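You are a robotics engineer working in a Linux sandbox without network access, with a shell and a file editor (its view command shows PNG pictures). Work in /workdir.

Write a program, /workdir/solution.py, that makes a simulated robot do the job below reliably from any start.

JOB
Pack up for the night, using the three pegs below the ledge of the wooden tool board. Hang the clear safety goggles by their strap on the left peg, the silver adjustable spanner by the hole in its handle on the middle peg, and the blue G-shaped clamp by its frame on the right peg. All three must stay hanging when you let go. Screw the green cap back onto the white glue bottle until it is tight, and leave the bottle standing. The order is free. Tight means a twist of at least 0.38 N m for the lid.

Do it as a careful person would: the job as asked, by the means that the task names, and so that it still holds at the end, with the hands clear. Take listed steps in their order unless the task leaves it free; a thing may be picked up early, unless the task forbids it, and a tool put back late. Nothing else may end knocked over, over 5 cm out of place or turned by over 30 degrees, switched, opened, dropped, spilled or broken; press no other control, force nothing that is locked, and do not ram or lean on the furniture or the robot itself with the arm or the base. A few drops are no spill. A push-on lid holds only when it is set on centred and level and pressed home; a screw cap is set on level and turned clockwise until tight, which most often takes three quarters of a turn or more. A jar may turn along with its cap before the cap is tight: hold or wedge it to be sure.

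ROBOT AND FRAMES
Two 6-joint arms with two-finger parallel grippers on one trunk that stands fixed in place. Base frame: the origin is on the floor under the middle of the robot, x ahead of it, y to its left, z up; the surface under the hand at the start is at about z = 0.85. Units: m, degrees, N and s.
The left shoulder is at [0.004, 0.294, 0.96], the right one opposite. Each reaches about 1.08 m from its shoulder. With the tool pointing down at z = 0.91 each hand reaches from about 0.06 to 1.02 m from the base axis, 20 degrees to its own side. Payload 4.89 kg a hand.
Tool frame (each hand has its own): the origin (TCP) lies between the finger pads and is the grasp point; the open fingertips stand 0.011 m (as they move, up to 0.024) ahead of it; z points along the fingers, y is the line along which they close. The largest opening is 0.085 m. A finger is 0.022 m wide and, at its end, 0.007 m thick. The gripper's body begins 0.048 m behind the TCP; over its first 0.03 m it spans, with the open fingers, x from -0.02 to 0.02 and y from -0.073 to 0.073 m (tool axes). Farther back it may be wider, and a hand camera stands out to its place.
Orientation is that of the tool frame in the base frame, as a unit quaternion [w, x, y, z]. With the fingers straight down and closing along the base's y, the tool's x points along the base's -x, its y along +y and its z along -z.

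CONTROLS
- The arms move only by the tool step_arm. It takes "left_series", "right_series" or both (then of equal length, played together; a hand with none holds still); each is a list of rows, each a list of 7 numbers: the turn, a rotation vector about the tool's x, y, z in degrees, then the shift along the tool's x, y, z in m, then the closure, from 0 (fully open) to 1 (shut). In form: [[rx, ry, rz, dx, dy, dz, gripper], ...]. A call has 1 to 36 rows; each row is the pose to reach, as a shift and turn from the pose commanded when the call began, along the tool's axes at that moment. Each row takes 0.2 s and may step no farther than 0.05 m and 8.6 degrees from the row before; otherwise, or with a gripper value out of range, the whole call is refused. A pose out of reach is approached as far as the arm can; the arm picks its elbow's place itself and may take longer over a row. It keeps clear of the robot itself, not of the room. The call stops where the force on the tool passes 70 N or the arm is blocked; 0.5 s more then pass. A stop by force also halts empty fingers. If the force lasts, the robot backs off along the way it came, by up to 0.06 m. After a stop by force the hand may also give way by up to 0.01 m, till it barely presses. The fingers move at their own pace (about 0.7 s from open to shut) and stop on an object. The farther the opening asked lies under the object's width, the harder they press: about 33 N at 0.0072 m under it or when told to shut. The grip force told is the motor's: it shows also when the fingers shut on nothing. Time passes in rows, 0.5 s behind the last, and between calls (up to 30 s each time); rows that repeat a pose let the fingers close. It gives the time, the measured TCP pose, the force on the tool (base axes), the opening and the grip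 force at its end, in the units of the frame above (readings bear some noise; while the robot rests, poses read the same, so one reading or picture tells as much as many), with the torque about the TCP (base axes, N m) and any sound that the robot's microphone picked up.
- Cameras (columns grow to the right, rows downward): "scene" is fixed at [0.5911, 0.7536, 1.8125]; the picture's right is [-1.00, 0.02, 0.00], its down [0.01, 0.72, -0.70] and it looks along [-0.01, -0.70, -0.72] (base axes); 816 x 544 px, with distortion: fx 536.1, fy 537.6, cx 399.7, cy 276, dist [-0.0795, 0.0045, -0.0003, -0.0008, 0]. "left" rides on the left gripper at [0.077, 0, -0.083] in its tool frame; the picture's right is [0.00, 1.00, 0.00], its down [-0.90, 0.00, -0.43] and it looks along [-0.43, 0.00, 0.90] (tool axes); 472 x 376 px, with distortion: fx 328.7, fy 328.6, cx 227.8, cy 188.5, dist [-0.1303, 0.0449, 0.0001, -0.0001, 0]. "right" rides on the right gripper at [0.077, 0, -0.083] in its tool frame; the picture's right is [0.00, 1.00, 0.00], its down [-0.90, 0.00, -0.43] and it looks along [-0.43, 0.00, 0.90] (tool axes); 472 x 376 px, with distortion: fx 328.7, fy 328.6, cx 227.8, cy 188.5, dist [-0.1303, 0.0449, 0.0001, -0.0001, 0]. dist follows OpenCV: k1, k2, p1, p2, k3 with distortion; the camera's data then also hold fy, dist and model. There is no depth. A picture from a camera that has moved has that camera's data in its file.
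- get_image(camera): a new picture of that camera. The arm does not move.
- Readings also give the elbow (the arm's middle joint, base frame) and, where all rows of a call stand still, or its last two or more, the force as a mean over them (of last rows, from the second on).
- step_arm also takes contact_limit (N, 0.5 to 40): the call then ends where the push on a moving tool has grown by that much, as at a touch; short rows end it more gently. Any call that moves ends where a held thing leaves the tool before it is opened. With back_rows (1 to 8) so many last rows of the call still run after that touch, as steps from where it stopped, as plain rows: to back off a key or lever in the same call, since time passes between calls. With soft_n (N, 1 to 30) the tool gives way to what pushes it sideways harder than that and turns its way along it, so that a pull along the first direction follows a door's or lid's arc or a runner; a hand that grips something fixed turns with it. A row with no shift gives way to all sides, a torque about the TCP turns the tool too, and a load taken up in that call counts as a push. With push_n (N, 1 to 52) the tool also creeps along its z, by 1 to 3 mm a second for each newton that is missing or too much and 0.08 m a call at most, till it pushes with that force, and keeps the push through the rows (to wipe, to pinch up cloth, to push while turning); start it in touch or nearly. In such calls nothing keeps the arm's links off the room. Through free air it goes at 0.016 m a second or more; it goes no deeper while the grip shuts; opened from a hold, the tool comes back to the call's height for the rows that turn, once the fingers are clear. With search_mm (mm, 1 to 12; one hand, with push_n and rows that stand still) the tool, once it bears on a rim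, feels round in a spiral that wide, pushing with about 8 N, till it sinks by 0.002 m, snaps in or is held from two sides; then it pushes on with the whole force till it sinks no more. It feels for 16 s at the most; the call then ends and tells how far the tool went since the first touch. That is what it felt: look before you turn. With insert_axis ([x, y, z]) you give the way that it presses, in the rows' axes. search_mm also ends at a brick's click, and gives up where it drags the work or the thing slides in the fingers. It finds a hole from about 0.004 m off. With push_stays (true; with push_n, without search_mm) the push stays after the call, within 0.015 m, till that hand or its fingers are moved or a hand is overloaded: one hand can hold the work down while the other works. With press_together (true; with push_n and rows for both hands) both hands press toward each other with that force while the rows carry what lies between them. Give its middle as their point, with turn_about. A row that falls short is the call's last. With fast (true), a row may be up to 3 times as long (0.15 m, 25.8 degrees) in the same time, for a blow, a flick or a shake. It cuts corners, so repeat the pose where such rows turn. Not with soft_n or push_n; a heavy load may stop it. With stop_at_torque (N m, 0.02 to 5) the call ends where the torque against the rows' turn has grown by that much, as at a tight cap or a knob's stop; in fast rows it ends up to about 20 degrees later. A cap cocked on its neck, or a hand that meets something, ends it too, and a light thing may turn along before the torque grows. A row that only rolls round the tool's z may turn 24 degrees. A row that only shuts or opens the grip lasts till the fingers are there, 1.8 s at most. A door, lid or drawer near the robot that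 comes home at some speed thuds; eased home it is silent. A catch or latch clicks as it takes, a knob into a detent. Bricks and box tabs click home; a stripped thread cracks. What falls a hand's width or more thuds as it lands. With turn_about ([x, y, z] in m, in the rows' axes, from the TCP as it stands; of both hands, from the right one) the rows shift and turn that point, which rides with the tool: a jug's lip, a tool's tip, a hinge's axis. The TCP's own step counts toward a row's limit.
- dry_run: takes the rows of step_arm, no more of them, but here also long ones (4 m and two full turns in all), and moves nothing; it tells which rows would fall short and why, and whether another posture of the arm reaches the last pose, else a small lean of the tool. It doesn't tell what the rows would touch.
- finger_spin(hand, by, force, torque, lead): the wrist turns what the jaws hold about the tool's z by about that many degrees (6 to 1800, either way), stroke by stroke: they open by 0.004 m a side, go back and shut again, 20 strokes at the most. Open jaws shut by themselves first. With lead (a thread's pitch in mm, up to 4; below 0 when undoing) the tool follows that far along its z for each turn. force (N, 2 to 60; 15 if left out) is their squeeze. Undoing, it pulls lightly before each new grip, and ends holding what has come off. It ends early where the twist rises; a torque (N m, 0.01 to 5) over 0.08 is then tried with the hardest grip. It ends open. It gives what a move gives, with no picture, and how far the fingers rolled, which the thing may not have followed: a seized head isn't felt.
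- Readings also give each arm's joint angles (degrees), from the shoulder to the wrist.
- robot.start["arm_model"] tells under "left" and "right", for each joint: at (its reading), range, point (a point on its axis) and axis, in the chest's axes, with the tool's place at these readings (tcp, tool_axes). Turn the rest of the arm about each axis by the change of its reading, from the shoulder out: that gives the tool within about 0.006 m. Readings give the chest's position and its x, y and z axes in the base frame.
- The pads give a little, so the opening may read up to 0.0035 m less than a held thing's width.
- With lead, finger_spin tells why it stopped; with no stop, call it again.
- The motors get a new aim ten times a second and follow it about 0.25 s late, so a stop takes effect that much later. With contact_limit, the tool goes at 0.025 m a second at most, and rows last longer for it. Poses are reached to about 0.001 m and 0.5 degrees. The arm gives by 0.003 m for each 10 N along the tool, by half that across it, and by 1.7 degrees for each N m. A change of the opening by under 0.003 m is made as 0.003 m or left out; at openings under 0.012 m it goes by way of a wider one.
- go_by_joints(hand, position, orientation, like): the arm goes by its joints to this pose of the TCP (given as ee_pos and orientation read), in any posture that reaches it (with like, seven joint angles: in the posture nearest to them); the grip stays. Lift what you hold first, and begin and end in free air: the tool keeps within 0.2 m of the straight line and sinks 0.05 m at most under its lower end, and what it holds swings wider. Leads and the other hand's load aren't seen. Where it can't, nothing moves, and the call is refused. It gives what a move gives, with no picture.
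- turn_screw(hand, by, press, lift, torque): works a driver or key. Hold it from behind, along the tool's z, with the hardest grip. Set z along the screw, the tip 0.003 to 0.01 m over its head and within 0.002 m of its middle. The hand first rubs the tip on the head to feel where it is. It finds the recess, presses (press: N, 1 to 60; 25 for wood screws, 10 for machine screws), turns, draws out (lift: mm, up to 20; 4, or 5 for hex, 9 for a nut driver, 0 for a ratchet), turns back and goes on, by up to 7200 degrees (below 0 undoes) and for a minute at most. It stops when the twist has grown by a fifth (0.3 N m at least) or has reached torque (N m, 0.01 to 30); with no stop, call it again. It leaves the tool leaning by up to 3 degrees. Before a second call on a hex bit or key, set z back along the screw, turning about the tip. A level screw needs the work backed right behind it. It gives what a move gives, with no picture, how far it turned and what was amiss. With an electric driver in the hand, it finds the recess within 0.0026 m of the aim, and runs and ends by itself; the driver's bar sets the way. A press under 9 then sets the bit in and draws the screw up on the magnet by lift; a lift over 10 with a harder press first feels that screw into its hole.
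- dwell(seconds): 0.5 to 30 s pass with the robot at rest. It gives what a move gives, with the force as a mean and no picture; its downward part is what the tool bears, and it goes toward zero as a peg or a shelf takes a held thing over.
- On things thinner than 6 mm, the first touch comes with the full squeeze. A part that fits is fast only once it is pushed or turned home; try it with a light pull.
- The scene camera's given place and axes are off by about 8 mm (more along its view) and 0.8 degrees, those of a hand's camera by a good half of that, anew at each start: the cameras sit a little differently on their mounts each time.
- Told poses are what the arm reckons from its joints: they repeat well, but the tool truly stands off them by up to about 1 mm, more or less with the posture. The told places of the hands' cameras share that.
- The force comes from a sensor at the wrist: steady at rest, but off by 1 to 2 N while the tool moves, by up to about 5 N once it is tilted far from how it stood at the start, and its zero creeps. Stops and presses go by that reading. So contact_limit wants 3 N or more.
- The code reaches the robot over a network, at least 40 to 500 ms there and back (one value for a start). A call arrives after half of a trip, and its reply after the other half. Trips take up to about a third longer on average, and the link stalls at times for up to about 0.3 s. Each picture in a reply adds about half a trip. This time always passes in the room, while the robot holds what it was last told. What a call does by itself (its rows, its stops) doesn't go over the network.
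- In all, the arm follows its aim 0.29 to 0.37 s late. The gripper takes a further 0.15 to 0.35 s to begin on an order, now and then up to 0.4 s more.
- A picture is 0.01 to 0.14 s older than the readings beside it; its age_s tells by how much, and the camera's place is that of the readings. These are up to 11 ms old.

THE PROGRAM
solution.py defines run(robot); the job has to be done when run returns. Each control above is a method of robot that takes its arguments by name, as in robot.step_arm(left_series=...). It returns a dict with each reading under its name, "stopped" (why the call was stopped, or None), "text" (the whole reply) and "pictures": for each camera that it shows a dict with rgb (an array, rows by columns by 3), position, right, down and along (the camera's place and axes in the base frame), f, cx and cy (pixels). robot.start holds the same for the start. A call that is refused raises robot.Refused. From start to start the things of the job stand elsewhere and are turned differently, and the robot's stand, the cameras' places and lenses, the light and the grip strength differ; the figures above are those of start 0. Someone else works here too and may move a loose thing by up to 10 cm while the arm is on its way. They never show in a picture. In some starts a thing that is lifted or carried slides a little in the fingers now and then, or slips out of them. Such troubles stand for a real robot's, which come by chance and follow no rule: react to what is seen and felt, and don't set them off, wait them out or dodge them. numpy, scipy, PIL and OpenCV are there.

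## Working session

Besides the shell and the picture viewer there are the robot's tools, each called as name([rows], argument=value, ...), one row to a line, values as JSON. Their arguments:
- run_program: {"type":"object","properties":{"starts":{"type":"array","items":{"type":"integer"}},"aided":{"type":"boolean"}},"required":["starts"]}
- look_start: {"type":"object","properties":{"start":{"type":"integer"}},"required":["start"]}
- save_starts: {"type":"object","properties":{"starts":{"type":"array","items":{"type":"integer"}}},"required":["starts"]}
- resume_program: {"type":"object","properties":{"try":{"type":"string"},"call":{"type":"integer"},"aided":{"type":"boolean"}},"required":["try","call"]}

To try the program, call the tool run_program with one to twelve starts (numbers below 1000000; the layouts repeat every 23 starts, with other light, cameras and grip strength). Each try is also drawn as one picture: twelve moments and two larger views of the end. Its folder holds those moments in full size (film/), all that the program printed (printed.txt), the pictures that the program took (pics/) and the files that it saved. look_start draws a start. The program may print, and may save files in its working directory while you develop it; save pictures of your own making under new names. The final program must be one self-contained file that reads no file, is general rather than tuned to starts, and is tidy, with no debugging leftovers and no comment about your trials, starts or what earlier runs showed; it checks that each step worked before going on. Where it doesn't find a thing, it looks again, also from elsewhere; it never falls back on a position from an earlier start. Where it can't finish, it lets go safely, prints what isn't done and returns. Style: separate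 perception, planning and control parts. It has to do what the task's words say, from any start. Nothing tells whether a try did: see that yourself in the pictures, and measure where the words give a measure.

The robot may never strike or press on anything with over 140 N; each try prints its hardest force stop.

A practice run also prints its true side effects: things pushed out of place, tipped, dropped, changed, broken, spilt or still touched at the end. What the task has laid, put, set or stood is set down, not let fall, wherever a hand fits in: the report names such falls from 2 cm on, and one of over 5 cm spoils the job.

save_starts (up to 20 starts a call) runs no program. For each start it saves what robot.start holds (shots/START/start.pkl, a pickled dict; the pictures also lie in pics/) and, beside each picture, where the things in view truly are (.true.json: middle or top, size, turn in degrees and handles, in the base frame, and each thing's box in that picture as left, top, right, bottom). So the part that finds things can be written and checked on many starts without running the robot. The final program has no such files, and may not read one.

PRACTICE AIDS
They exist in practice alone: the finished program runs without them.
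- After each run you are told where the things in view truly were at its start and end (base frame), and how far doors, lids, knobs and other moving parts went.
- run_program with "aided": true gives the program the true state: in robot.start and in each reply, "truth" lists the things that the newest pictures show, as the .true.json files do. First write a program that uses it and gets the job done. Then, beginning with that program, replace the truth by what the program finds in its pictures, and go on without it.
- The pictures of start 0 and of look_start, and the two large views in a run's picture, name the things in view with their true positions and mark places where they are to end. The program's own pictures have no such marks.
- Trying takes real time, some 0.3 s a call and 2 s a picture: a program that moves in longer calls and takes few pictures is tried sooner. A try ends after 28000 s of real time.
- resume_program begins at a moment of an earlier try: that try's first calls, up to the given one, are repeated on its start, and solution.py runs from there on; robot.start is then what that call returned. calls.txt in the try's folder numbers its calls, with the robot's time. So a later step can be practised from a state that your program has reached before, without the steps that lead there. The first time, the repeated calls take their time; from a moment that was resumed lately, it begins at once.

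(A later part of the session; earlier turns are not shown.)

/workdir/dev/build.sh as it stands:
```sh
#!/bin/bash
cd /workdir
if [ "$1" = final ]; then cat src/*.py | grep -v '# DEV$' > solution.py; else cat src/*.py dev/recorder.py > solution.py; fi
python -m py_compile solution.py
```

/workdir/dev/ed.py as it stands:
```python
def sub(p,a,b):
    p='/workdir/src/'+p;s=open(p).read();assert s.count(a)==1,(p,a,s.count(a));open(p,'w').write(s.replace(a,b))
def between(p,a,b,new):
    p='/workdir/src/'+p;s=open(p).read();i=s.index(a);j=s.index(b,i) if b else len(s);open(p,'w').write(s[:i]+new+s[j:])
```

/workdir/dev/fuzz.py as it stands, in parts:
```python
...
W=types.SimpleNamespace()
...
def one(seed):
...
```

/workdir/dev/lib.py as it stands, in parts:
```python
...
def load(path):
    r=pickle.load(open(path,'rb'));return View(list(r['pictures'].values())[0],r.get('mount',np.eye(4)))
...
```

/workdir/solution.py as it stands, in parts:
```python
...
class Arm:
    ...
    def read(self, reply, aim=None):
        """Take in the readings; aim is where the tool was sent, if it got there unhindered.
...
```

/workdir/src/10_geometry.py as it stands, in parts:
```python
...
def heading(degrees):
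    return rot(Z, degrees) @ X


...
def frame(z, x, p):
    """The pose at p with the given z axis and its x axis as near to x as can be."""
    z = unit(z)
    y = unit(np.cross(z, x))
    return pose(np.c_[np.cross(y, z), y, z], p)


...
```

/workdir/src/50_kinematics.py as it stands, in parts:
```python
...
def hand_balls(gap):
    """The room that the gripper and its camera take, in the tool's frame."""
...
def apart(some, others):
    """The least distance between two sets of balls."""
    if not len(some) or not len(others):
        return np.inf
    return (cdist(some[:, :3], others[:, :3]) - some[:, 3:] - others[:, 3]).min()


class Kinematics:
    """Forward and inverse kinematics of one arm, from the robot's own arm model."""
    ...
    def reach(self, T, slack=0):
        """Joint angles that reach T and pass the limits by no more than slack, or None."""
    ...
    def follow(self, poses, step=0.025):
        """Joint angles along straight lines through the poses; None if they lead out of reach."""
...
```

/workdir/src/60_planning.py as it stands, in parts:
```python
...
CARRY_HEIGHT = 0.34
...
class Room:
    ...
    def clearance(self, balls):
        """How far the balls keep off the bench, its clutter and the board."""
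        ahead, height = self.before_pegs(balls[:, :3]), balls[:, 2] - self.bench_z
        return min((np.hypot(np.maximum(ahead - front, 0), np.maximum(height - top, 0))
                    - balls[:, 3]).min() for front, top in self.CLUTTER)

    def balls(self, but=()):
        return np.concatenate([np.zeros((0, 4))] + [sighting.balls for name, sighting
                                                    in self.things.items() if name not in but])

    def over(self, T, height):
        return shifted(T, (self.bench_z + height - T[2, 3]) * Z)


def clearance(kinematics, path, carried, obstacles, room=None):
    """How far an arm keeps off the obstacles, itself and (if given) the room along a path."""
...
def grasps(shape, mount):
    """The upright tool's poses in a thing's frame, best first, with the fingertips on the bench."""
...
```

run_program(starts=[701,702,703,704,705,706])

```text
start 701: the program ran to its end; ended at 200 s after 95 calls; force stops 0; side effects: none; picture: runs/034_start701/film.png
truly, at the start (base frame, m): g clamp middle [0.4, -0.35, 0.863], turned -90.0 degrees; right peg top [1.01, -0.25, 1.229], turned -90.0 degrees; adjustable spanner middle [0.439, -0.007, 0.858], turned -92.0 degrees; middle peg top [1.01, 0.0, 1.229], turned -90.0 degrees; safety goggles middle [0.314, 0.314, 0.887], turned 90.0 degrees; left peg top [1.01, 0.25, 1.229], turned -90.0 degrees; glue bottle middle [0.407, -0.2, 0.934], turned -80.0 degrees
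truly, at the end (base frame, m): g clamp middle [1.011, -0.256, 1.154], turned -98.0 degrees; right peg top [1.01, -0.25, 1.229], turned -90.0 degrees; adjustable spanner middle [0.439, -0.007, 0.858], turned -92.0 degrees; middle peg top [1.01, 0.0, 1.229], turned -90.0 degrees; safety goggles middle [0.314, 0.314, 0.887], turned 90.0 degrees; left peg top [1.01, 0.25, 1.229], turned -90.0 degrees; glue bottle middle [0.407, -0.2, 0.934], turned -80.0 degrees; lid middle [0.95, -0.23, 1.033], turned -90.0 degrees; oil bottle middle [0.95, -0.23, 0.944], turned -90.0 degrees; oil dish middle [0.77, -0.22, 0.873], turned -90.0 degrees; wire brush middle [0.998, -0.33, 1.38], turned -93.0 degrees; spring clamp middle [1.02, -0.087, 1.372], turned -90.0 degrees; wax tin lid middle [0.92, -0.09, 0.881], turned -90.0 degrees; felt polishing block middle [0.75, -0.07, 0.871], turned -57.0 degrees; oil brush middle [0.85, -0.33, 0.857], turned -90.0 degrees; glue pot middle [0.75, -0.39, 0.873], turned -90.0 degrees
truly, parts that move: right dowel slides from 0 (shut) to 14 (open) mm: 0 at the start, 0 to 0 on the way, 0 at the end; left dowel slides from 0 (shut) to 14 (open) mm: 0 at the start, 0 to 0 on the way, 0 at the end; drill feed lever turns from 0 (shut) to 100 (open) degrees: -0 at the start, -0 to -0 on the way, -0 at the end; drill guard turns from 0 (shut) to 100 (open) degrees: 0 at the start, 0 to 0 on the way, 0 at the end; drill chuck turns from 0 (shut) to 360 (open) degrees: 0 at the start, 0 to 0 on the way, 0 at the end; drill quill slides from 0 (shut) to 60 (open) mm: -0 at the start, -0 to -0 on the way, -0 at the end
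Setback: the clamp slipped out of the fingers.
None

start 702: the program ran to its end; ended at 183 s after 86 calls; force stops 0; side effects: none; picture: runs/034_start702/film.png
truly, at the start (base frame, m): g clamp middle [0.354, -0.36, 0.863], turned 133.0 degrees; adjustable spanner middle [0.437, 0.009, 0.858], turned -115.0 degrees; safety goggles middle [0.339, 0.291, 0.887], turned -97.0 degrees; glue bottle middle [0.478, -0.209, 0.934], turned -169.0 degrees; lid middle [0.33, -0.15, 0.858], turned -90.0 degrees
truly, at the end (base frame, m): g clamp middle [1.012, -0.206, 1.154], turned -95.0 degrees; right peg top [1.01, -0.2, 1.229], turned -90.0 degrees; adjustable spanner middle [0.437, 0.009, 0.858], turned -115.0 degrees; middle peg top [1.01, 0.05, 1.229], turned -90.0 degrees; safety goggles middle [0.339, 0.291, 0.887], turned -97.0 degrees; glue bottle middle [0.478, -0.209, 0.934], turned -169.0 degrees; lid middle [0.95, -0.18, 1.033], turned -90.0 degrees; oil bottle middle [0.95, -0.18, 0.944], turned -90.0 degrees; oil dish middle [0.77, -0.17, 0.873], turned -90.0 degrees; wire brush middle [0.998, -0.28, 1.38], turned -93.0 degrees; spring clamp middle [1.02, -0.037, 1.372], turned -90.0 degrees; wax tin lid middle [0.92, -0.04, 0.881], turned -90.0 degrees; felt polishing block middle [0.75, -0.02, 0.871], turned -57.0 degrees; oil brush middle [0.85, -0.28, 0.857], turned -90.0 degrees; glue pot middle [0.75, -0.34, 0.873], turned -90.0 degrees; wax tin middle [0.92, -0.04, 0.867], turned -90.0 degrees
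truly, parts that move: right dowel slides from 0 (shut) to 14 (open) mm: 0 at the start, 0 to 0 on the way, 0 at the end; left dowel slides from 0 (shut) to 14 (open) mm: 0 at the start, 0 to 0 on the way, 0 at the end
None

start 703: the program ran to its end; ended at 158 s after 70 calls; force stops 0; side effects: none; picture: runs/034_start703/film.png
truly, at the start (base frame, m): g clamp middle [0.421, -0.412, 0.863], turned 122.0 degrees; adjustable spanner middle [0.447, -0.078, 0.858], turned -90.0 degrees; safety goggles middle [0.4, 0.249, 0.887], turned -20.0 degrees; glue bottle middle [0.337, -0.08, 0.934], turned 56.0 degrees
truly, at the end (base frame, m): g clamp middle [1.009, -0.306, 1.154], turned -93.0 degrees; right peg top [1.01, -0.3, 1.229], turned -90.0 degrees; adjustable spanner middle [0.447, -0.078, 0.858], turned -90.0 degrees; middle peg top [1.01, -0.05, 1.229], turned -90.0 degrees; safety goggles middle [0.4, 0.249, 0.887], turned -20.0 degrees; glue bottle middle [0.337, -0.08, 0.934], turned 56.0 degrees; lid middle [0.95, -0.28, 1.033], turned -90.0 degrees; oil bottle middle [0.95, -0.28, 0.944], turned -90.0 degrees; oil dish middle [0.77, -0.27, 0.873], turned -90.0 degrees; wire brush middle [0.998, -0.38, 1.38], turned -93.0 degrees; spring clamp middle [1.02, -0.137, 1.372], turned -90.0 degrees; drill stop button middle [0.635, 0.684, 1.325], slid to -0.0 (shut 0.0, open 0.004); wax tin lid middle [0.92, -0.14, 0.881], turned -90.0 degrees; felt polishing block middle [0.75, -0.12, 0.871], turned -57.0 degrees; oil brush middle [0.85, -0.38, 0.857], turned -90.0 degrees; drill guard middle [0.652, 0.702, 1.189], turned to 0.0 degrees (shut 0.0, open 100.0)
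truly, parts that move: right dowel slides from 0 (shut) to 14 (open) mm: 0 at the start, 0 to 0 on the way, 0 at the end; left dowel slides from 0 (shut) to 14 (open) mm: 0 at the start, 0 to 0 on the way, 0 at the end; drill feed lever turns from 0 (shut) to 100 (open) degrees: -0 at the start, -0 to -0 on the way, -0 at the end; drill stop button slides from 0 (shut) to 4 (open) mm: -0 at the start, -0 to -0 on the way, -0 at the end; drill guard turns from 0 (shut) to 100 (open) degrees: 0 at the start, 0 to 0 on the way, 0 at the end; drill chuck turns from 0 (shut) to 360 (open) degrees: 0 at the start, 0 to 0 on the way, 0 at the end; drill quill slides from 0 (shut) to 60 (open) mm: -0 at the start, -0 to -0 on the way, -0 at the end
None

start 704: the program ran to its end; ended at 150 s after 70 calls; force stops 0; side effects: none; picture: runs/034_start704/film.png
truly, at the start (base frame, m): g clamp middle [0.398, -0.405, 0.863], turned -20.0 degrees; right peg top [1.01, -0.2, 1.229], turned -90.0 degrees; adjustable spanner middle [0.43, -0.02, 0.858], turned -90.0 degrees; middle peg top [1.01, 0.05, 1.229], turned -90.0 degrees; safety goggles middle [0.349, 0.249, 0.887], turned 40.0 degrees; left peg top [1.01, 0.3, 1.229], turned -90.0 degrees; glue bottle middle [0.356, -0.033, 0.934], turned 3.0 degrees; lid middle [0.33, -0.15, 0.858], turned -90.0 degrees
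truly, at the end (base frame, m): g clamp middle [1.005, -0.206, 1.154], turned -100.0 degrees; right peg top [1.01, -0.2, 1.229], turned -90.0 degrees; adjustable spanner middle [0.43, -0.02, 0.858], turned -90.0 degrees; middle peg top [1.01, 0.05, 1.229], turned -90.0 degrees; safety goggles middle [0.349, 0.249, 0.887], turned 40.0 degrees; left peg top [1.01, 0.3, 1.229], turned -90.0 degrees; glue bottle middle [0.356, -0.033, 0.934], turned 3.0 degrees; lid middle [0.95, -0.18, 1.033], turned -90.0 degrees; oil bottle middle [0.95, -0.18, 0.944], turned -90.0 degrees; oil dish middle [0.77, -0.17, 0.873], turned -90.0 degrees; wire brush middle [0.998, -0.28, 1.38], turned -93.0 degrees; spring clamp middle [1.02, -0.037, 1.372], turned -90.0 degrees; wax tin lid middle [0.92, -0.04, 0.881], turned -90.0 degrees; oil brush middle [0.85, -0.28, 0.857], turned -90.0 degrees; felt polishing block middle [0.75, -0.02, 0.871], turned -57.0 degrees; glue pot middle [0.75, -0.34, 0.873], turned -90.0 degrees
truly, parts that move: right dowel slides from 0 (shut) to 14 (open) mm: 0 at the start, 0 to 0 on the way, 0 at the end; left dowel slides from 0 (shut) to 14 (open) mm: 0 at the start, 0 to 0 on the way, 0 at the end; drill feed lever turns from 0 (shut) to 100 (open) degrees: -0 at the start, -0 to -0 on the way, -0 at the end; drill guard turns from 0 (shut) to 100 (open) degrees: 0 at the start, 0 to 0 on the way, 0 at the end
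None

start 705: the program ran to its end; ended at 161 s after 70 calls; force stops 0; side effects: none; picture: runs/034_start705/film.png
truly, at the start (base frame, m): g clamp middle [0.356, -0.391, 0.863], turned 106.0 degrees; right peg top [0.96, -0.25, 1.229], turned -90.0 degrees; adjustable spanner middle [0.348, -0.026, 0.858], turned 43.0 degrees; middle peg top [0.96, 0.0, 1.229], turned -90.0 degrees; safety goggles middle [0.324, 0.248, 0.887], turned -70.0 degrees; left peg top [0.96, 0.25, 1.229], turned -90.0 degrees; glue bottle middle [0.43, -0.21, 0.934], turned -90.0 degrees
truly, at the end (base frame, m): g clamp middle [0.964, -0.255, 1.154], turned -100.0 degrees; right peg top [0.96, -0.25, 1.229], turned -90.0 degrees; adjustable spanner middle [0.348, -0.026, 0.858], turned 43.0 degrees; middle peg top [0.96, 0.0, 1.229], turned -90.0 degrees; safety goggles middle [0.324, 0.248, 0.887], turned -70.0 degrees; left peg top [0.96, 0.25, 1.229], turned -90.0 degrees; glue bottle middle [0.43, -0.21, 0.934], turned -90.0 degrees; lid middle [0.9, -0.23, 1.033], turned -90.0 degrees; oil bottle middle [0.9, -0.23, 0.944], turned -90.0 degrees; oil dish middle [0.72, -0.22, 0.873], turned -90.0 degrees; wire brush middle [0.948, -0.33, 1.38], turned -93.0 degrees; spring clamp middle [0.97, -0.087, 1.372], turned -90.0 degrees; wax tin lid middle [0.87, -0.09, 0.881], turned -90.0 degrees; oil brush middle [0.8, -0.33, 0.857], turned -90.0 degrees; felt polishing block middle [0.7, -0.07, 0.871], turned -57.0 degrees; left dowel middle [0.57, 0.45, 0.898], slid to 0.0 (shut 0.0, open 0.014)
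truly, parts that move: right dowel slides from 0 (shut) to 14 (open) mm: 0 at the start, 0 to 0 on the way, 0 at the end; left dowel slides from 0 (shut) to 14 (open) mm: 0 at the start, 0 to 0 on the way, 0 at the end; drill feed lever turns from 0 (shut) to 100 (open) degrees: -0 at the start, -0 to -0 on the way, -0 at the end
None

start 706: the program ran to its end; ended at 147 s after 70 calls; force stops 0; side effects: none; picture: runs/034_start706/film.png
truly, at the start (base frame, m): g clamp middle [0.389, -0.427, 0.863], turned 69.0 degrees; right peg top [1.06, -0.3, 1.229], turned -90.0 degrees; adjustable spanner middle [0.402, -0.123, 0.858], turned 27.0 degrees; middle peg top [1.06, -0.05, 1.229], turned -90.0 degrees; safety goggles middle [0.373, 0.11, 0.887], turned -100.0 degrees; left peg top [1.06, 0.2, 1.229], turned -90.0 degrees; glue bottle middle [0.53, -0.26, 0.934], turned -90.0 degrees
truly, at the end (base frame, m): g clamp middle [1.058, -0.306, 1.154], turned -90.0 degrees; right peg top [1.06, -0.3, 1.229], turned -90.0 degrees; adjustable spanner middle [0.402, -0.123, 0.858], turned 27.0 degrees; middle peg top [1.06, -0.05, 1.229], turned -90.0 degrees; safety goggles middle [0.373, 0.11, 0.887], turned -100.0 degrees; left peg top [1.06, 0.2, 1.229], turned -90.0 degrees; glue bottle middle [0.53, -0.26, 0.934], turned -90.0 degrees; lid middle [1.0, -0.28, 1.033], turned -90.0 degrees; oil bottle middle [1.0, -0.28, 0.944], turned -90.0 degrees; oil dish middle [0.82, -0.27, 0.873], turned -90.0 degrees; wire brush middle [1.048, -0.38, 1.38], turned -93.0 degrees; spring clamp middle [1.07, -0.137, 1.372], turned -90.0 degrees; wax tin lid middle [0.97, -0.14, 0.881], turned -90.0 degrees; felt polishing block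 middle [0.8, -0.12, 0.871], turned -57.0 degrees; oil brush middle [0.9, -0.38, 0.857], turned -90.0 degrees; glue pot middle [0.8, -0.44, 0.873], turned -90.0 degrees
truly, parts that move: right dowel slides from 0 (shut) to 14 (open) mm: 0 at the start, 0 to 0 on the way, 0 at the end; left dowel slides from 0 (shut) to 14 (open) mm: 0 at the start, 0 to 0 on the way, 0 at the end; drill feed lever turns from 0 (shut) to 100 (open) degrees: -0 at the start, -0 to -0 on the way, -0 at the end; drill guard turns from 0 (shut) to 100 (open) degrees: 0 at the start, 0 to 0 on the way, 0 at the end; drill chuck turns from 0 (shut) to 360 (open) degrees: 0 at the start, 0 to 0 on the way, 0 at the end; drill quill slides from 0 (shut) to 60 (open) mm: -0 at the start, -0 to -0 on the way, -0 at the end; middle bench drawer slides from 0 (shut) to 360 (open) mm: 0 at the start, 0 to 0 on the way, 0 at the end
None
```

```bash
cd /workdir && python3 dev/summ.py 034; grep -h -E " (inhand|plan|hang) " runs/034_*/log.txt | cut -c1-170; sed -n 110,160p src/30_fit.py
```

```text
start701 cl21.6 <<c55 v22 the clamp slipped out of the fingers>> cl21.6 [v30 inh cl 0.96 -5,1,0 r-0,-0] low(-1,0,-38) H0.98/-40 | turn0 tw0:0.00
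start702 [v21 still cl 0.16] cl21.6 [v29 inh cl 0.95 -1,-0,4 r1,1] low(-0,-0,-38) H0.98/-44 | turn0 tw0:0.00
start703 cl21.6 [v22 inh cl 0.94 -0,-0,3 r-1,1] low(0,-0,-38) H0.99/-38 | turn0 tw0:0.00
start704 cl21.5 [v22 inh cl 0.93 -0,0,3 r-1,1] [v23 inh cl 0.95 -4,-0,-0 r-0,1] low(2,-0,-39) H0.98/-34 | turn0 tw0:0.00
start705 cl21.6 [v22 inh cl 0.93 -1,-1,3 r1,1] low(2,-0,-38) H0.98/-44 | turn0 tw0:0.00
start706 cl21.8 low(4,0,-38) H0.98/-43 | turn0 tw0:0.00
c43 t108 v19 plan clamp right 0.0349 True
c66 t148 v26 plan clamp right 0.0363 True
c79 t169 v29 hang clamp right [ 0.1047 -2.9988 -3.9991] [  5.5048  52.9934  57.7908 198.7857  95.8736   4.2102]
c82 t174 v30 inhand clamp 0.9574 [-0.0052  0.0006  0.0002] [ 0.4535 -0.041  -0.297 ] 0.0216 @[ 0.8244 -0.2313  1.2375] -65.0
c84 t177 v31 inhand clamp 0.9574 [ 0.0001  0.0001 -0.    ] [ 0.4719 -0.6224 -0.1131] 0.0216 @[ 0.9446 -0.2468  1.2534] -58.1
c41 t73 v18 plan clamp right 0.1022 True
c57 t130 v25 plan clamp right 0.1172 True
c70 t150 v28 hang clamp right [ 0.1047 -2.9988 -3.9991] [  9.6239  55.0925  53.8042 196.8579 100.1761   4.3537]
c73 t157 v29 inhand clamp 0.9487 [-0.0008 -0.0004  0.004 ] [-0.4794  1.3079  0.8279] 0.0216 @[ 0.8153 -0.1776  1.2432] -74.5
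c75 t160 v30 inhand clamp 0.9487 [-0.0004 -0.0001  0.0006] [-0.2362  0.7778  0.4563] 0.0216 @[ 0.9394 -0.1944  1.2518] -73.6
c41 t73 v18 plan clamp right 0.1394 True
c54 t126 v21 hang clamp right [ 0.1047 -2.9988 -3.9991] [  1.6247  51.0589  61.4762 200.5251  92.0697   4.0688]
c57 t133 v22 inhand clamp 0.9362 [-0.0004 -0.0002  0.0034] [-0.2946 -0.6002  0.6653] 0.0216 @[ 0.8195 -0.2767  1.2418] -50.1
c59 t135 v23 inhand clamp 0.9792 [-0.0001  0.     -0.0002] [-0.0049  0.1976  0.1578] 0.0216 @[ 0.9438 -0.2952  1.251 ] -62.4
c41 t73 v18 plan clamp right 0.1729 True
c54 t121 v21 hang clamp right [ 0.1047 -2.9988 -3.9991] [  9.2915  55.1953  53.5114 196.6915  99.0151   4.3194]
c57 t126 v22 inhand clamp 0.9286 [-0.      0.0004  0.0031] [-0.3907 -0.5688  0.7501] 0.0215 @[ 0.8216 -0.1828  1.2425] -54.0
c59 t128 v23 inhand clamp 0.9535 [-0.0035 -0.0004 -0.0002] [-0.4124 -0.0475  0.8619] 0.0215 @[ 0.9446 -0.1962  1.2492] -56.8
c41 t75 v18 plan clamp right 0.0946 True
c54 t128 v21 hang clamp right [ 0.1047 -2.9988 -3.9991] [  6.131   46.0682  71.186  205.2509  96.3336   4.2285]
c57 t135 v22 inhand clamp 0.9250 [-0.0008 -0.0008  0.0033] [-0.4881  1.1758  1.1349] 0.0216 @[ 0.7678 -0.2267  1.24  ] -66.1
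c59 t138 v23 inhand clamp 0.9250 [-0.0007 -0.0003  0.0011] [-0.3314  1.2012  0.8319] 0.0216 @[ 0.8892 -0.2433  1.2506] -70.8
c41 t69 v18 plan clamp right 0.1191 True
c54 t118 v21 hang clamp right [ 0.1047 -2.9988 -3.9991] [  1.7344  58.2879  47.7285 194.019   92.4183   4.0898]
c57 t124 v22 inhand clamp 0.9487 [-0.0012  0.0002  0.0027] [-0.246   0.4283  0.6798] 0.0218 @[ 0.8658 -0.275   1.24  ] -62.6
c59 t126 v23 inhand clamp 0.9487 [-0.0001  0.      0.0001] [-0.0095  0.1366  0.0825] 0.0218 @[ 0.9895 -0.2924  1.2501] -61.0


def outline_share(views, images, outline, T):
    """The share of the visible outline that lies on an edge which stands out from those near it."""
    offsets = np.array([-7, -5.5, -4, -1, -0.5, 0, 0.5, 1, 4, 5.5, 7]) * (4 if outline.ridge else 1)
    found = visible = 0
    for view, image in zip(views, images):
        strength = edge_strength(image, *seen_outline(view, outline, T), offsets, outline.ridge)
        beside = np.minimum(strength[:, :3].mean(1), strength[:, -3:].mean(1))
        shown = view.shows(apply(T, outline.points))
        found += (shown & (strength[:, 3:-3].max(1) > 0.06 + 2 * beside)).sum()
        visible += shown.sum()
    return found / max(visible, 15)


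def fit_outline(views, cue, outline, T, slack, reaches=(6, 3, 2), pivot=None):
    """Move the pose T till the outline lies on edges of the cue in all the views.

    slack holds how far T is likely to be off, along (m) and about (degrees) the axes of the
    pivot, or its own. Returns the pose and the share of the visible outline that found an edge.
    """
    images = [view.image(cue) for view in views]
    slack = np.r_[slack[:3], np.radians(slack[3:])]
    pivot = T if pivot is None else pivot

    def moved(v):
        return pivot @ small_pose(v * slack) @ inverse(pivot) @ T

    def misses(v):
        points = apply(moved(v), outline.points)
        return np.concatenate([((view.project(points) - pixels) * normals).sum(1)
                               for view, (pixels, normals) in zip(views, targets)])

    v = np.zeros(6)
    for reach in reaches:
        offsets = np.arange(-reach, reach + 0.01, 0.25)
        targets, visible, peaks = [], [], []
        for view, image in zip(views, images):
            pixels, normals = seen_outline(view, outline, moved(v))
            strength = edge_strength(image, pixels, normals, offsets, outline.ridge)
            best = (strength * np.exp(-0.3 * (offsets / reach) ** 2)).argmax(1)
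            targets.append((pixels + normals * offsets[best, None], normals))
            visible.extend(view.shows(apply(moved(v), outline.points)))
            peaks.extend(strength[np.arange(len(best)), best])
        weights = np.clip(np.array(peaks) / 0.08 - 0.5, 0, 1) * visible
        scale = max(reach / 3, 0.7)
        v = optimize.least_squares(lambda v: np.r_[tempered(weights * misses(v), scale), v], v,
                                   max_nfev=15).x
    return moved(v), outline_share(views, images, outline, moved(v))
```

View /workdir/runs/034_start705/film.png

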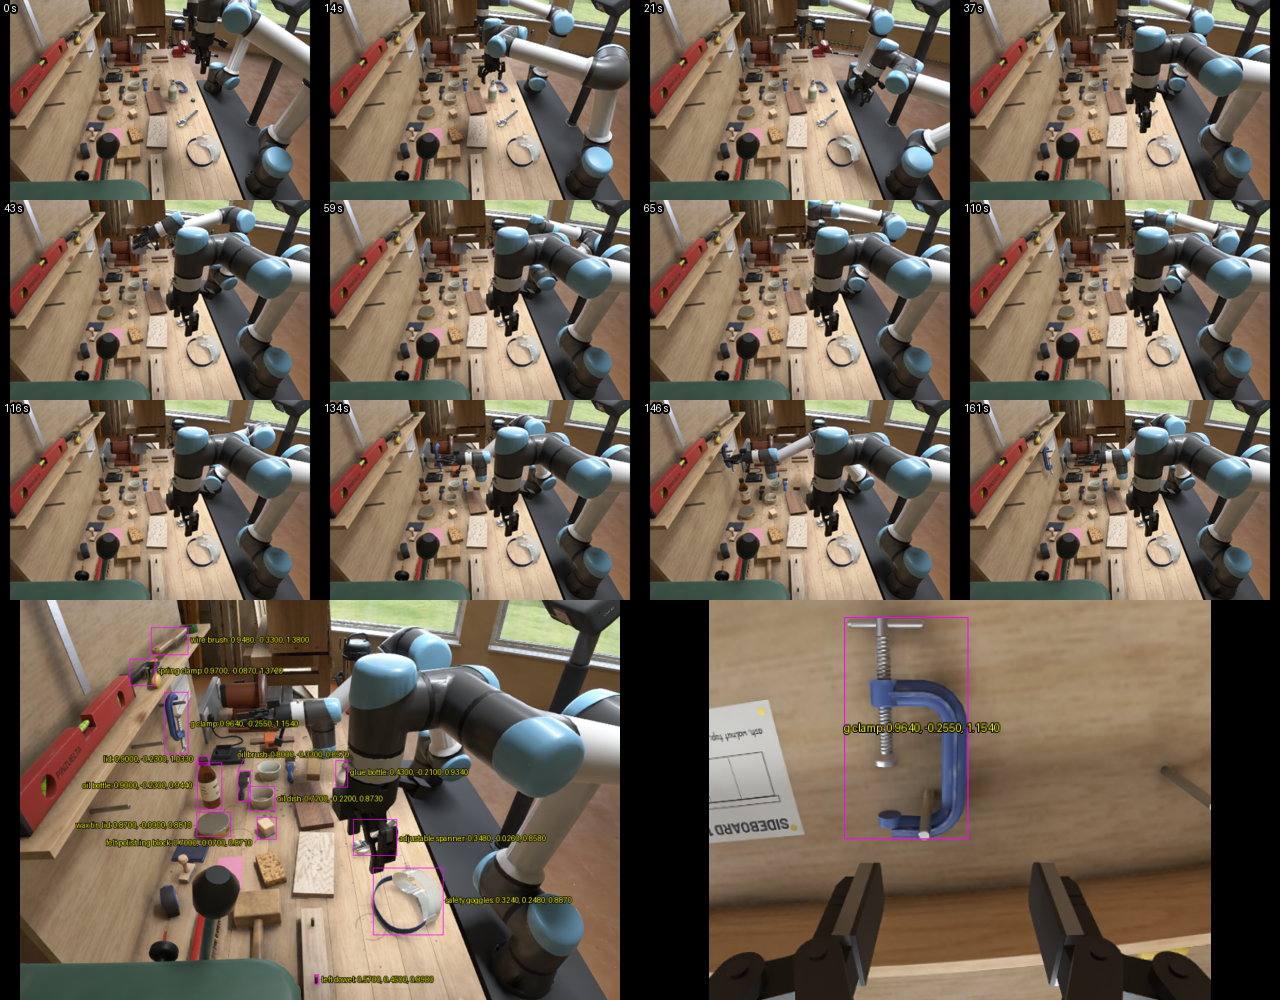

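```bash
cd /workdir && dev/build.sh && tail -5 solution.py && cat > /tmp/g.py <<'EOF'
import sys;seeds=[int(a) for a in sys.argv[1:]];sys.argv=sys.argv[:1]
exec(open('/workdir/dev/fuzz.py').read())
for seed in seeds: one(seed)
EOF
(python3 /tmp/g.py 11 87 201 238 252 > /tmp/h1.txt 2>&1 &) ; python3 /tmp/g.py 30 160 286 247 35 86 | cut -c1-260; sleep 15; cut -c1-260 /tmp/h1.txt
```

```text
        if T is not None:
            line += f" @{T[:3, 3]} {np.degrees(np.arctan2(T[1, 0], T[0, 0])):.1f}"
            s.poses.append((s.k, a[0], a[1], T)); pickle.dump(s.poses, open("poses.pkl", "wb"))
        print(line, file=s.f, flush=True)
        if loud: print(line[:150])
30 FAIL -0.05 -0.05 gol173 r0,y0 spl116 r5,y0 clr-31 <<there is no room for the fingers round the clamp>> clr-31 <<there is no room for the fingers round the clamp>> clr-31 <<there is no room for the fingers round the clamp>> clr-31 <<there is no room for the 
160 FAIL -0.05 0.0 gol62 r0,y0 spr60 moved spl168 r8,y0 clr-52 <<there is no room for the fingers round the clamp>> clr-52 <<there is no room for the fingers round the clamp>> clr-52 <<there is no room for the fingers round the clamp>> clr-52 <<there is no roo
286 FAIL -0.05 0.0 gol52 r0,y0 spr71 r-8,y0 r0,y0 clr32 moved clr-48 <<there is no room for the fingers round the clamp>> clr-48 <<there is no room for the fingers round the clamp>> clr-48 <<there is no room for the fingers round the clamp>> clr-48 <<there is 
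247 ok -0.05 0.05 gol142 r0,y0 spl110 r8,y0 r5,y0 clr74 r-9,y0 car-27 aside45 car19  7s
35 ok -0.05 0.0 gol138 r0,y0 spr42 r12,y0 r-5,y0 clr55 moved <<there is no free way for the arm>> clr54 clr10 r-4,y0 car36  6s
86 ok 0.05 0.0 gol126 r0,y0 spl6 aside20 spr25 r17,y3 <<the peg is out of reach with this grasp>> spr27 r17,y3 PB spr24 r17,y3 clr101 r-4,y0 car38 {'hit bottle@put_back/plan_for_load/bring_to_peg': -10, 'hit bottle@withdraw/put_back/plan_for_load': -10} 48s
11 ok -0.05 -0.05 gol134 r0,y0 spl-23 aside45 spr22 r-8,y0 r0,y0 clr30 r8,y0 PB clr30 r8,y0 car-17 aside45 car28 PB car27  16s
87 ok 0.0 0.0 gol69 r0,y0 PB gol69 r0,y0 spr67 r-8,y0 r0,y0 clr30 r-9,y0 car-18 aside44 car26  10s
201 ok -0.05 0.05 gol175 r0,y0 spr-35* aside71 spl22 moved spl98 r8,y0 r5,y0 clr44 r-9,y0 car40 moved car20  8s
238 ok 0.0 0.0 gol99 r0,y0 spr-17* aside45 spl18 r8,y0 r5,y0 clr127 r-9,y0 car34  7s
252 ok 0.05 0.0 gol272 r0,y0 spr-35* aside71 spl27 r-17,y-3 <<the peg is out of reach with this grasp>> spl28 r-17,y-3 clr73 r-9,y0 car1 aside29 car29 moved car45  63s
```

```bash
cd /workdir && cat > /tmp/g3.py <<'EOF'
import sys;sys.argv=sys.argv[:1]
exec(open('/workdir/dev/fuzz.py').read())
for seed in (30,160):
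    one(seed)
    job=W.job;room=job.room
    s=room.things['clamp']
    for arm in job.arms[1:]:
        for rank,g in enumerate(grasps(s.shape,arm.mount)):
            T=s.T@g;path=arm.kinematics.follow([room.over(T,CARRY_HEIGHT),T])
            if path is None:
                print(arm.hand,rank,'unreach',np.round(T[:3,3],3),arm.kinematics.reach(T,60),arm.kinematics.reach(room.over(T,CARRY_HEIGHT),60));continue
            out={}
            out['self']=round(1000*min(apart(*arm.kinematics.balls(q,hand_balls(0.046))[::2]) for q in path))
            print(arm.hand,rank,out,np.round(T[:3,3],3),np.round(path[0]),np.round(path[-1]))
EOF
python3 /tmp/g3.py | cut -c1-200
```

```text
30 FAIL -0.05 -0.05 gol173 r0,y0 spl116 r5,y0 clr-31 <<there is no room for the fingers round the clamp>> clr-31 <<there is no room for the fingers round the clamp>> clr-31 <<there is no room for the 
right 0 {'self': -40} [ 0.237 -0.462  0.872] [-61. -49. 109.  61.  90.   2.] [-61. -59. 158. 100.  90.   2.]
right 1 {'self': -31} [ 0.241 -0.471  0.872] [-61. -47. 109.  62.  90.   2.] [-61. -55. 158. 103.  90.   2.]
right 2 {'self': -50} [ 0.231 -0.452  0.872] [-61. -50. 109.  59.  90.   2.] [-61. -63. 159.  96.  90.   2.]
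right 3 {'self': -58} [ 0.227 -0.443  0.872] [-61. -51. 110.  58.  90.   2.] [-61. -67. 159.  92.  90.   2.]
right 4 unreach [ 0.237 -0.462  0.872] [ -60.9782  -58.8149  158.486    99.6719   89.997  -178.2569] [ -60.9572  -48.6765  109.4229   60.7469   89.9971 -178.236 ]
right 5 unreach [ 0.241 -0.471  0.872] [ -61.0955  -55.3328  158.2348  102.9027   89.9969 -178.3742] [ -61.0904  -47.4624  109.3253   61.8633   89.9972 -178.3691]
right 6 unreach [ 0.231 -0.452  0.872] [ -60.7668  -63.0392  158.663    95.6243   89.9972 -178.0456] [ -60.7657  -50.1073  109.4947   59.3879   89.9971 -178.0445]
right 7 unreach [ 0.227 -0.443  0.872] [ -60.5745  -66.5736  158.7216   92.1485   89.9971 -177.8532] [ -60.5717  -51.2747  109.5175   58.2432   89.997  -177.8505]
160 FAIL -0.05 0.0 gol62 r0,y0 spr60 moved spl168 r8,y0 clr-52 <<there is no room for the fingers round the clamp>> clr-52 <<there is no room for the fingers round the clamp>> clr-52 <<there is no roo
right 0 {'self': -58} [ 0.225 -0.406  0.872] [-49. -52. 110.  58.  90.   4.] [-49. -68. 159.  91.  90.   4.]
right 1 {'self': -52} [ 0.231 -0.414  0.872] [-49. -51. 110.  59.  90.   4.] [-49. -64. 159.  94.  90.   4.]
right 2 {'self': -63} [ 0.218 -0.396  0.872] [-48. -53. 109.  57.  90.   5.] [-48. -72. 159.  87.  90.   5.]
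right 3 {'self': -64} [ 0.212 -0.388  0.872] [-48. -54. 109.  55.  90.   5.] [-48. -75. 159.  84.  90.   5.]
right 4 unreach [ 0.225 -0.406  0.872] [ -48.8106  -67.8854  158.7276   90.839    89.9968 -175.9822] [ -48.8104  -51.6997  109.518    57.8151   89.9968 -175.982 ]
right 5 unreach [ 0.231 -0.414  0.872] [ -49.183   -64.5056  158.7036   94.1948   89.9968 -176.3545] [ -49.2184  -50.6025  109.5159   58.9103   89.9971 -176.3899]
right 6 unreach [ 0.218 -0.396  0.872] [ -48.2588  -71.8461  158.656    86.8067   89.9969 -175.4303] [ -48.2558  -52.9819  109.4904   56.5052   89.9967 -175.4274]
right 7 unreach [ 0.212 -0.388  0.872] [ -47.6841  -75.0214  158.5196   83.4951   89.9975 -174.8555] [ -47.6714  -54.0009  109.438    55.4339   89.9967 -174.843 ]
```

```bash
cd /workdir && cat > /tmp/e.py <<'EOF'
exec(open('/workdir/dev/ed.py').read())
sub('60_planning.py','''            if path is None:
                continue
            margin = clearance(kinematics, path, carried, obstacles)
            worth = min(margin, 0.03) - (0.0002''','''            if path is None or clearance(kinematics, path[-1:], carried, []) < 0:
                continue
            margin = clearance(kinematics, path, carried, obstacles)
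            worth = min(margin, 0.03) - (0.0002''')
EOF
python3 /tmp/e.py && dev/build.sh && python3 /tmp/g.py 30 160 286 | cut -c1-260
nohup python3 dev/fuzz.py 300 500 > /tmp/f1.txt 2>&1 &
nohup python3 dev/fuzz.py 500 700 > /tmp/f2.txt 2>&1 &
sleep 1
```

```text
30 ok -0.05 -0.05 gol173 r0,y0 spl116 r5,y0 clr4* r-4,y0 car40  7s
160 FAIL -0.05 0.0 gol62 r0,y0 spr60 moved spl168 r8,y0 <<neither hand can get at the clamp>> car-14 aside46 car25  24s
286 FAIL -0.05 0.0 gol52 r0,y0 spr71 r-8,y0 r0,y0 clr32 moved <<neither hand can get at the clamp>> car33 moved car-23 aside44 car21  26s
```

```bash
cd /workdir && cat > /tmp/g3.py <<'EOF'
import sys;sys.argv=sys.argv[:1]
exec(open('/workdir/dev/fuzz.py').read())
st=pickle.load(open(f'/workdir/shots/0/start.pkl','rb'))
K=Kinematics(st,'right');print(st['arm_model']['right']['range'])
hb=hand_balls(0.046)
for p in ([0.237,-0.462,0.872],[0.225,-0.406,0.872],[0.231,-0.414,0.872],[0.25,-0.42,0.872],[0.27,-0.42,0.872],[0.29,-0.42,0.872]):
    out=[]
    for yaw in range(0,360,30):
        q=K.reach(frame(-Z,heading(yaw),p),10)
        up,lo,tool=K.balls(q,hb);D=cdist(tool[:,:3],up[:,:3])-tool[:,3:]-up[:,3];i,j=np.unravel_index(D.argmin(),D.shape)
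        out.append(f'{q[5]:.0f}:{D.min()*1000:.0f}({i},{j})')
    print(p,np.round(q),' '.join(out))
print(len(hb),len(up));print(np.round(up,3))
import json,glob
for s in range(23):
    t=json.load(open(glob.glob(f'/workdir/shots/{s}/pics/*scene.true.json')[0]))
    if s==0: print(str(t)[:300])
EOF
python3 /tmp/g3.py | cut -c1-250; grep -h "plan clamp" runs/03[123]*/log.txt | awk '{print $7}' | sort -n | head -8
```

```text
[[-170.0, 170.0], [-95.0, 112.0], [0.0, 0.0], [2.0, 164.0], [-66.0, 273.0], [-170.0, 170.0], [-175.0, 175.0]]
[0.237, -0.462, 0.872] [-61. -59. 159. 100.  90. 149.] 119:1(37,5) 89:-14(37,5) 59:-6(37,5) 29:-12(54,5) -1:-40(54,5) -31:-29(54,4) -61:-0(54,4) -91:-14(18,5) -121:-6(18,5) -151:4(48,5) 179:-7(48,5) 149:-1(48,5)
[0.225, -0.406, 0.872] [-49. -68. 159.  91.  90. 161.] 131:-15(48,5) 101:-34(37,5) 71:-36(37,5) 41:-20(37,4) 11:-52(54,5) -19:-57(54,5) -49:-39(54,4) -79:-34(18,5) -109:-36(18,5) -139:-20(18,4) -169:-29(48,5) 161:-31(48,5)
[0.231, -0.414, 0.872] [-49. -65. 159.  94.  90. 161.] 131:-6(48,5) 101:-26(37,5) 71:-28(37,5) 41:-11(37,4) 11:-46(54,5) -19:-50(54,5) -49:-30(54,4) -79:-26(18,5) -109:-27(18,5) -139:-11(18,4) -169:-21(48,5) 161:-22(48,5)
[0.25, -0.42, 0.872] [-45. -55. 158. 104.  90. 165.] 135:19(48,5) 105:2(37,5) 75:-1(37,5) 45:14(37,4) 15:-19(54,5) -15:-27(54,5) -45:-7(54,4) -75:3(18,5) -105:-1(18,5) -135:14(18,4) -165:8(48,5) 165:5(48,5)
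[0.27, -0.42, 0.872] [-40. -45. 157. 112.  90. 170.] 140:42(48,5) 110:31(37,5) 80:24(37,5) 50:38(37,4) 20:10(54,5) -10:-2(54,5) -40:15(54,4) -70:31(18,5) -100:24(18,5) -130:38(18,4) -160:37(48,5) 170:32(48,5)
[0.29, -0.42, 0.872] [-36. -38. 155. 118.  90. 174.] 144:65(48,5) 114:57(37,5) 84:49(37,5) 54:60(37,5) 24:37(54,5) -6:22(54,5) -36:37(54,4) -66:58(18,5) -96:49(18,5) -126:60(18,5) -156:63(48,5) 174:57(48,5)
55 19
[[ 0.06  -0.42   0.86   0.066]
 [ 0.06  -0.42   0.905  0.066]
 [ 0.06  -0.42   0.949  0.066]
 [ 0.079 -0.393  0.96   0.066]
 [ 0.105 -0.357  0.96   0.066]
 [ 0.131 -0.321  0.96   0.066]
 [ 0.126 -0.297  0.983  0.066]
 [ 0.104 -0.281  1.018  0.066]
 [ 0.083 -0.264  1.053  0.066]
 [ 0.061 -0.248  1.088  0.066]
 [ 0.039 -0.231  1.124  0.066]
 [ 0.017 -0.215  1.159  0.066]
 [-0.004 -0.198  1.194  0.066]
 [-0.026 -0.182  1.229  0.066]
 [-0.048 -0.166  1.264  0.066]
 [-0.07  -0.154  1.296  0.066]
 [-0.096 -0.191  1.296  0.066]
 [-0.122 -0.227  1.296  0.066]
 [-0.148 -0.263  1.296  0.066]]
{'time_s': 0.0, 'things': [{'name': 'g clamp', 'centre': [0.372, -0.392, 0.863], 'size': [0.194, 0.099, 0.027], 'yaw': -3.0, 'tilt': 0, 'foot_top_z': [0.85, 0.877], 'handles': [[0.399, -0.355, 0.86]], 'box': [434, 206, 504, 232]}, {'name': 'right peg
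0.0154
0.0155
0.0265
0.0486
0.0488
0.0528
0.0556
0.0576
```

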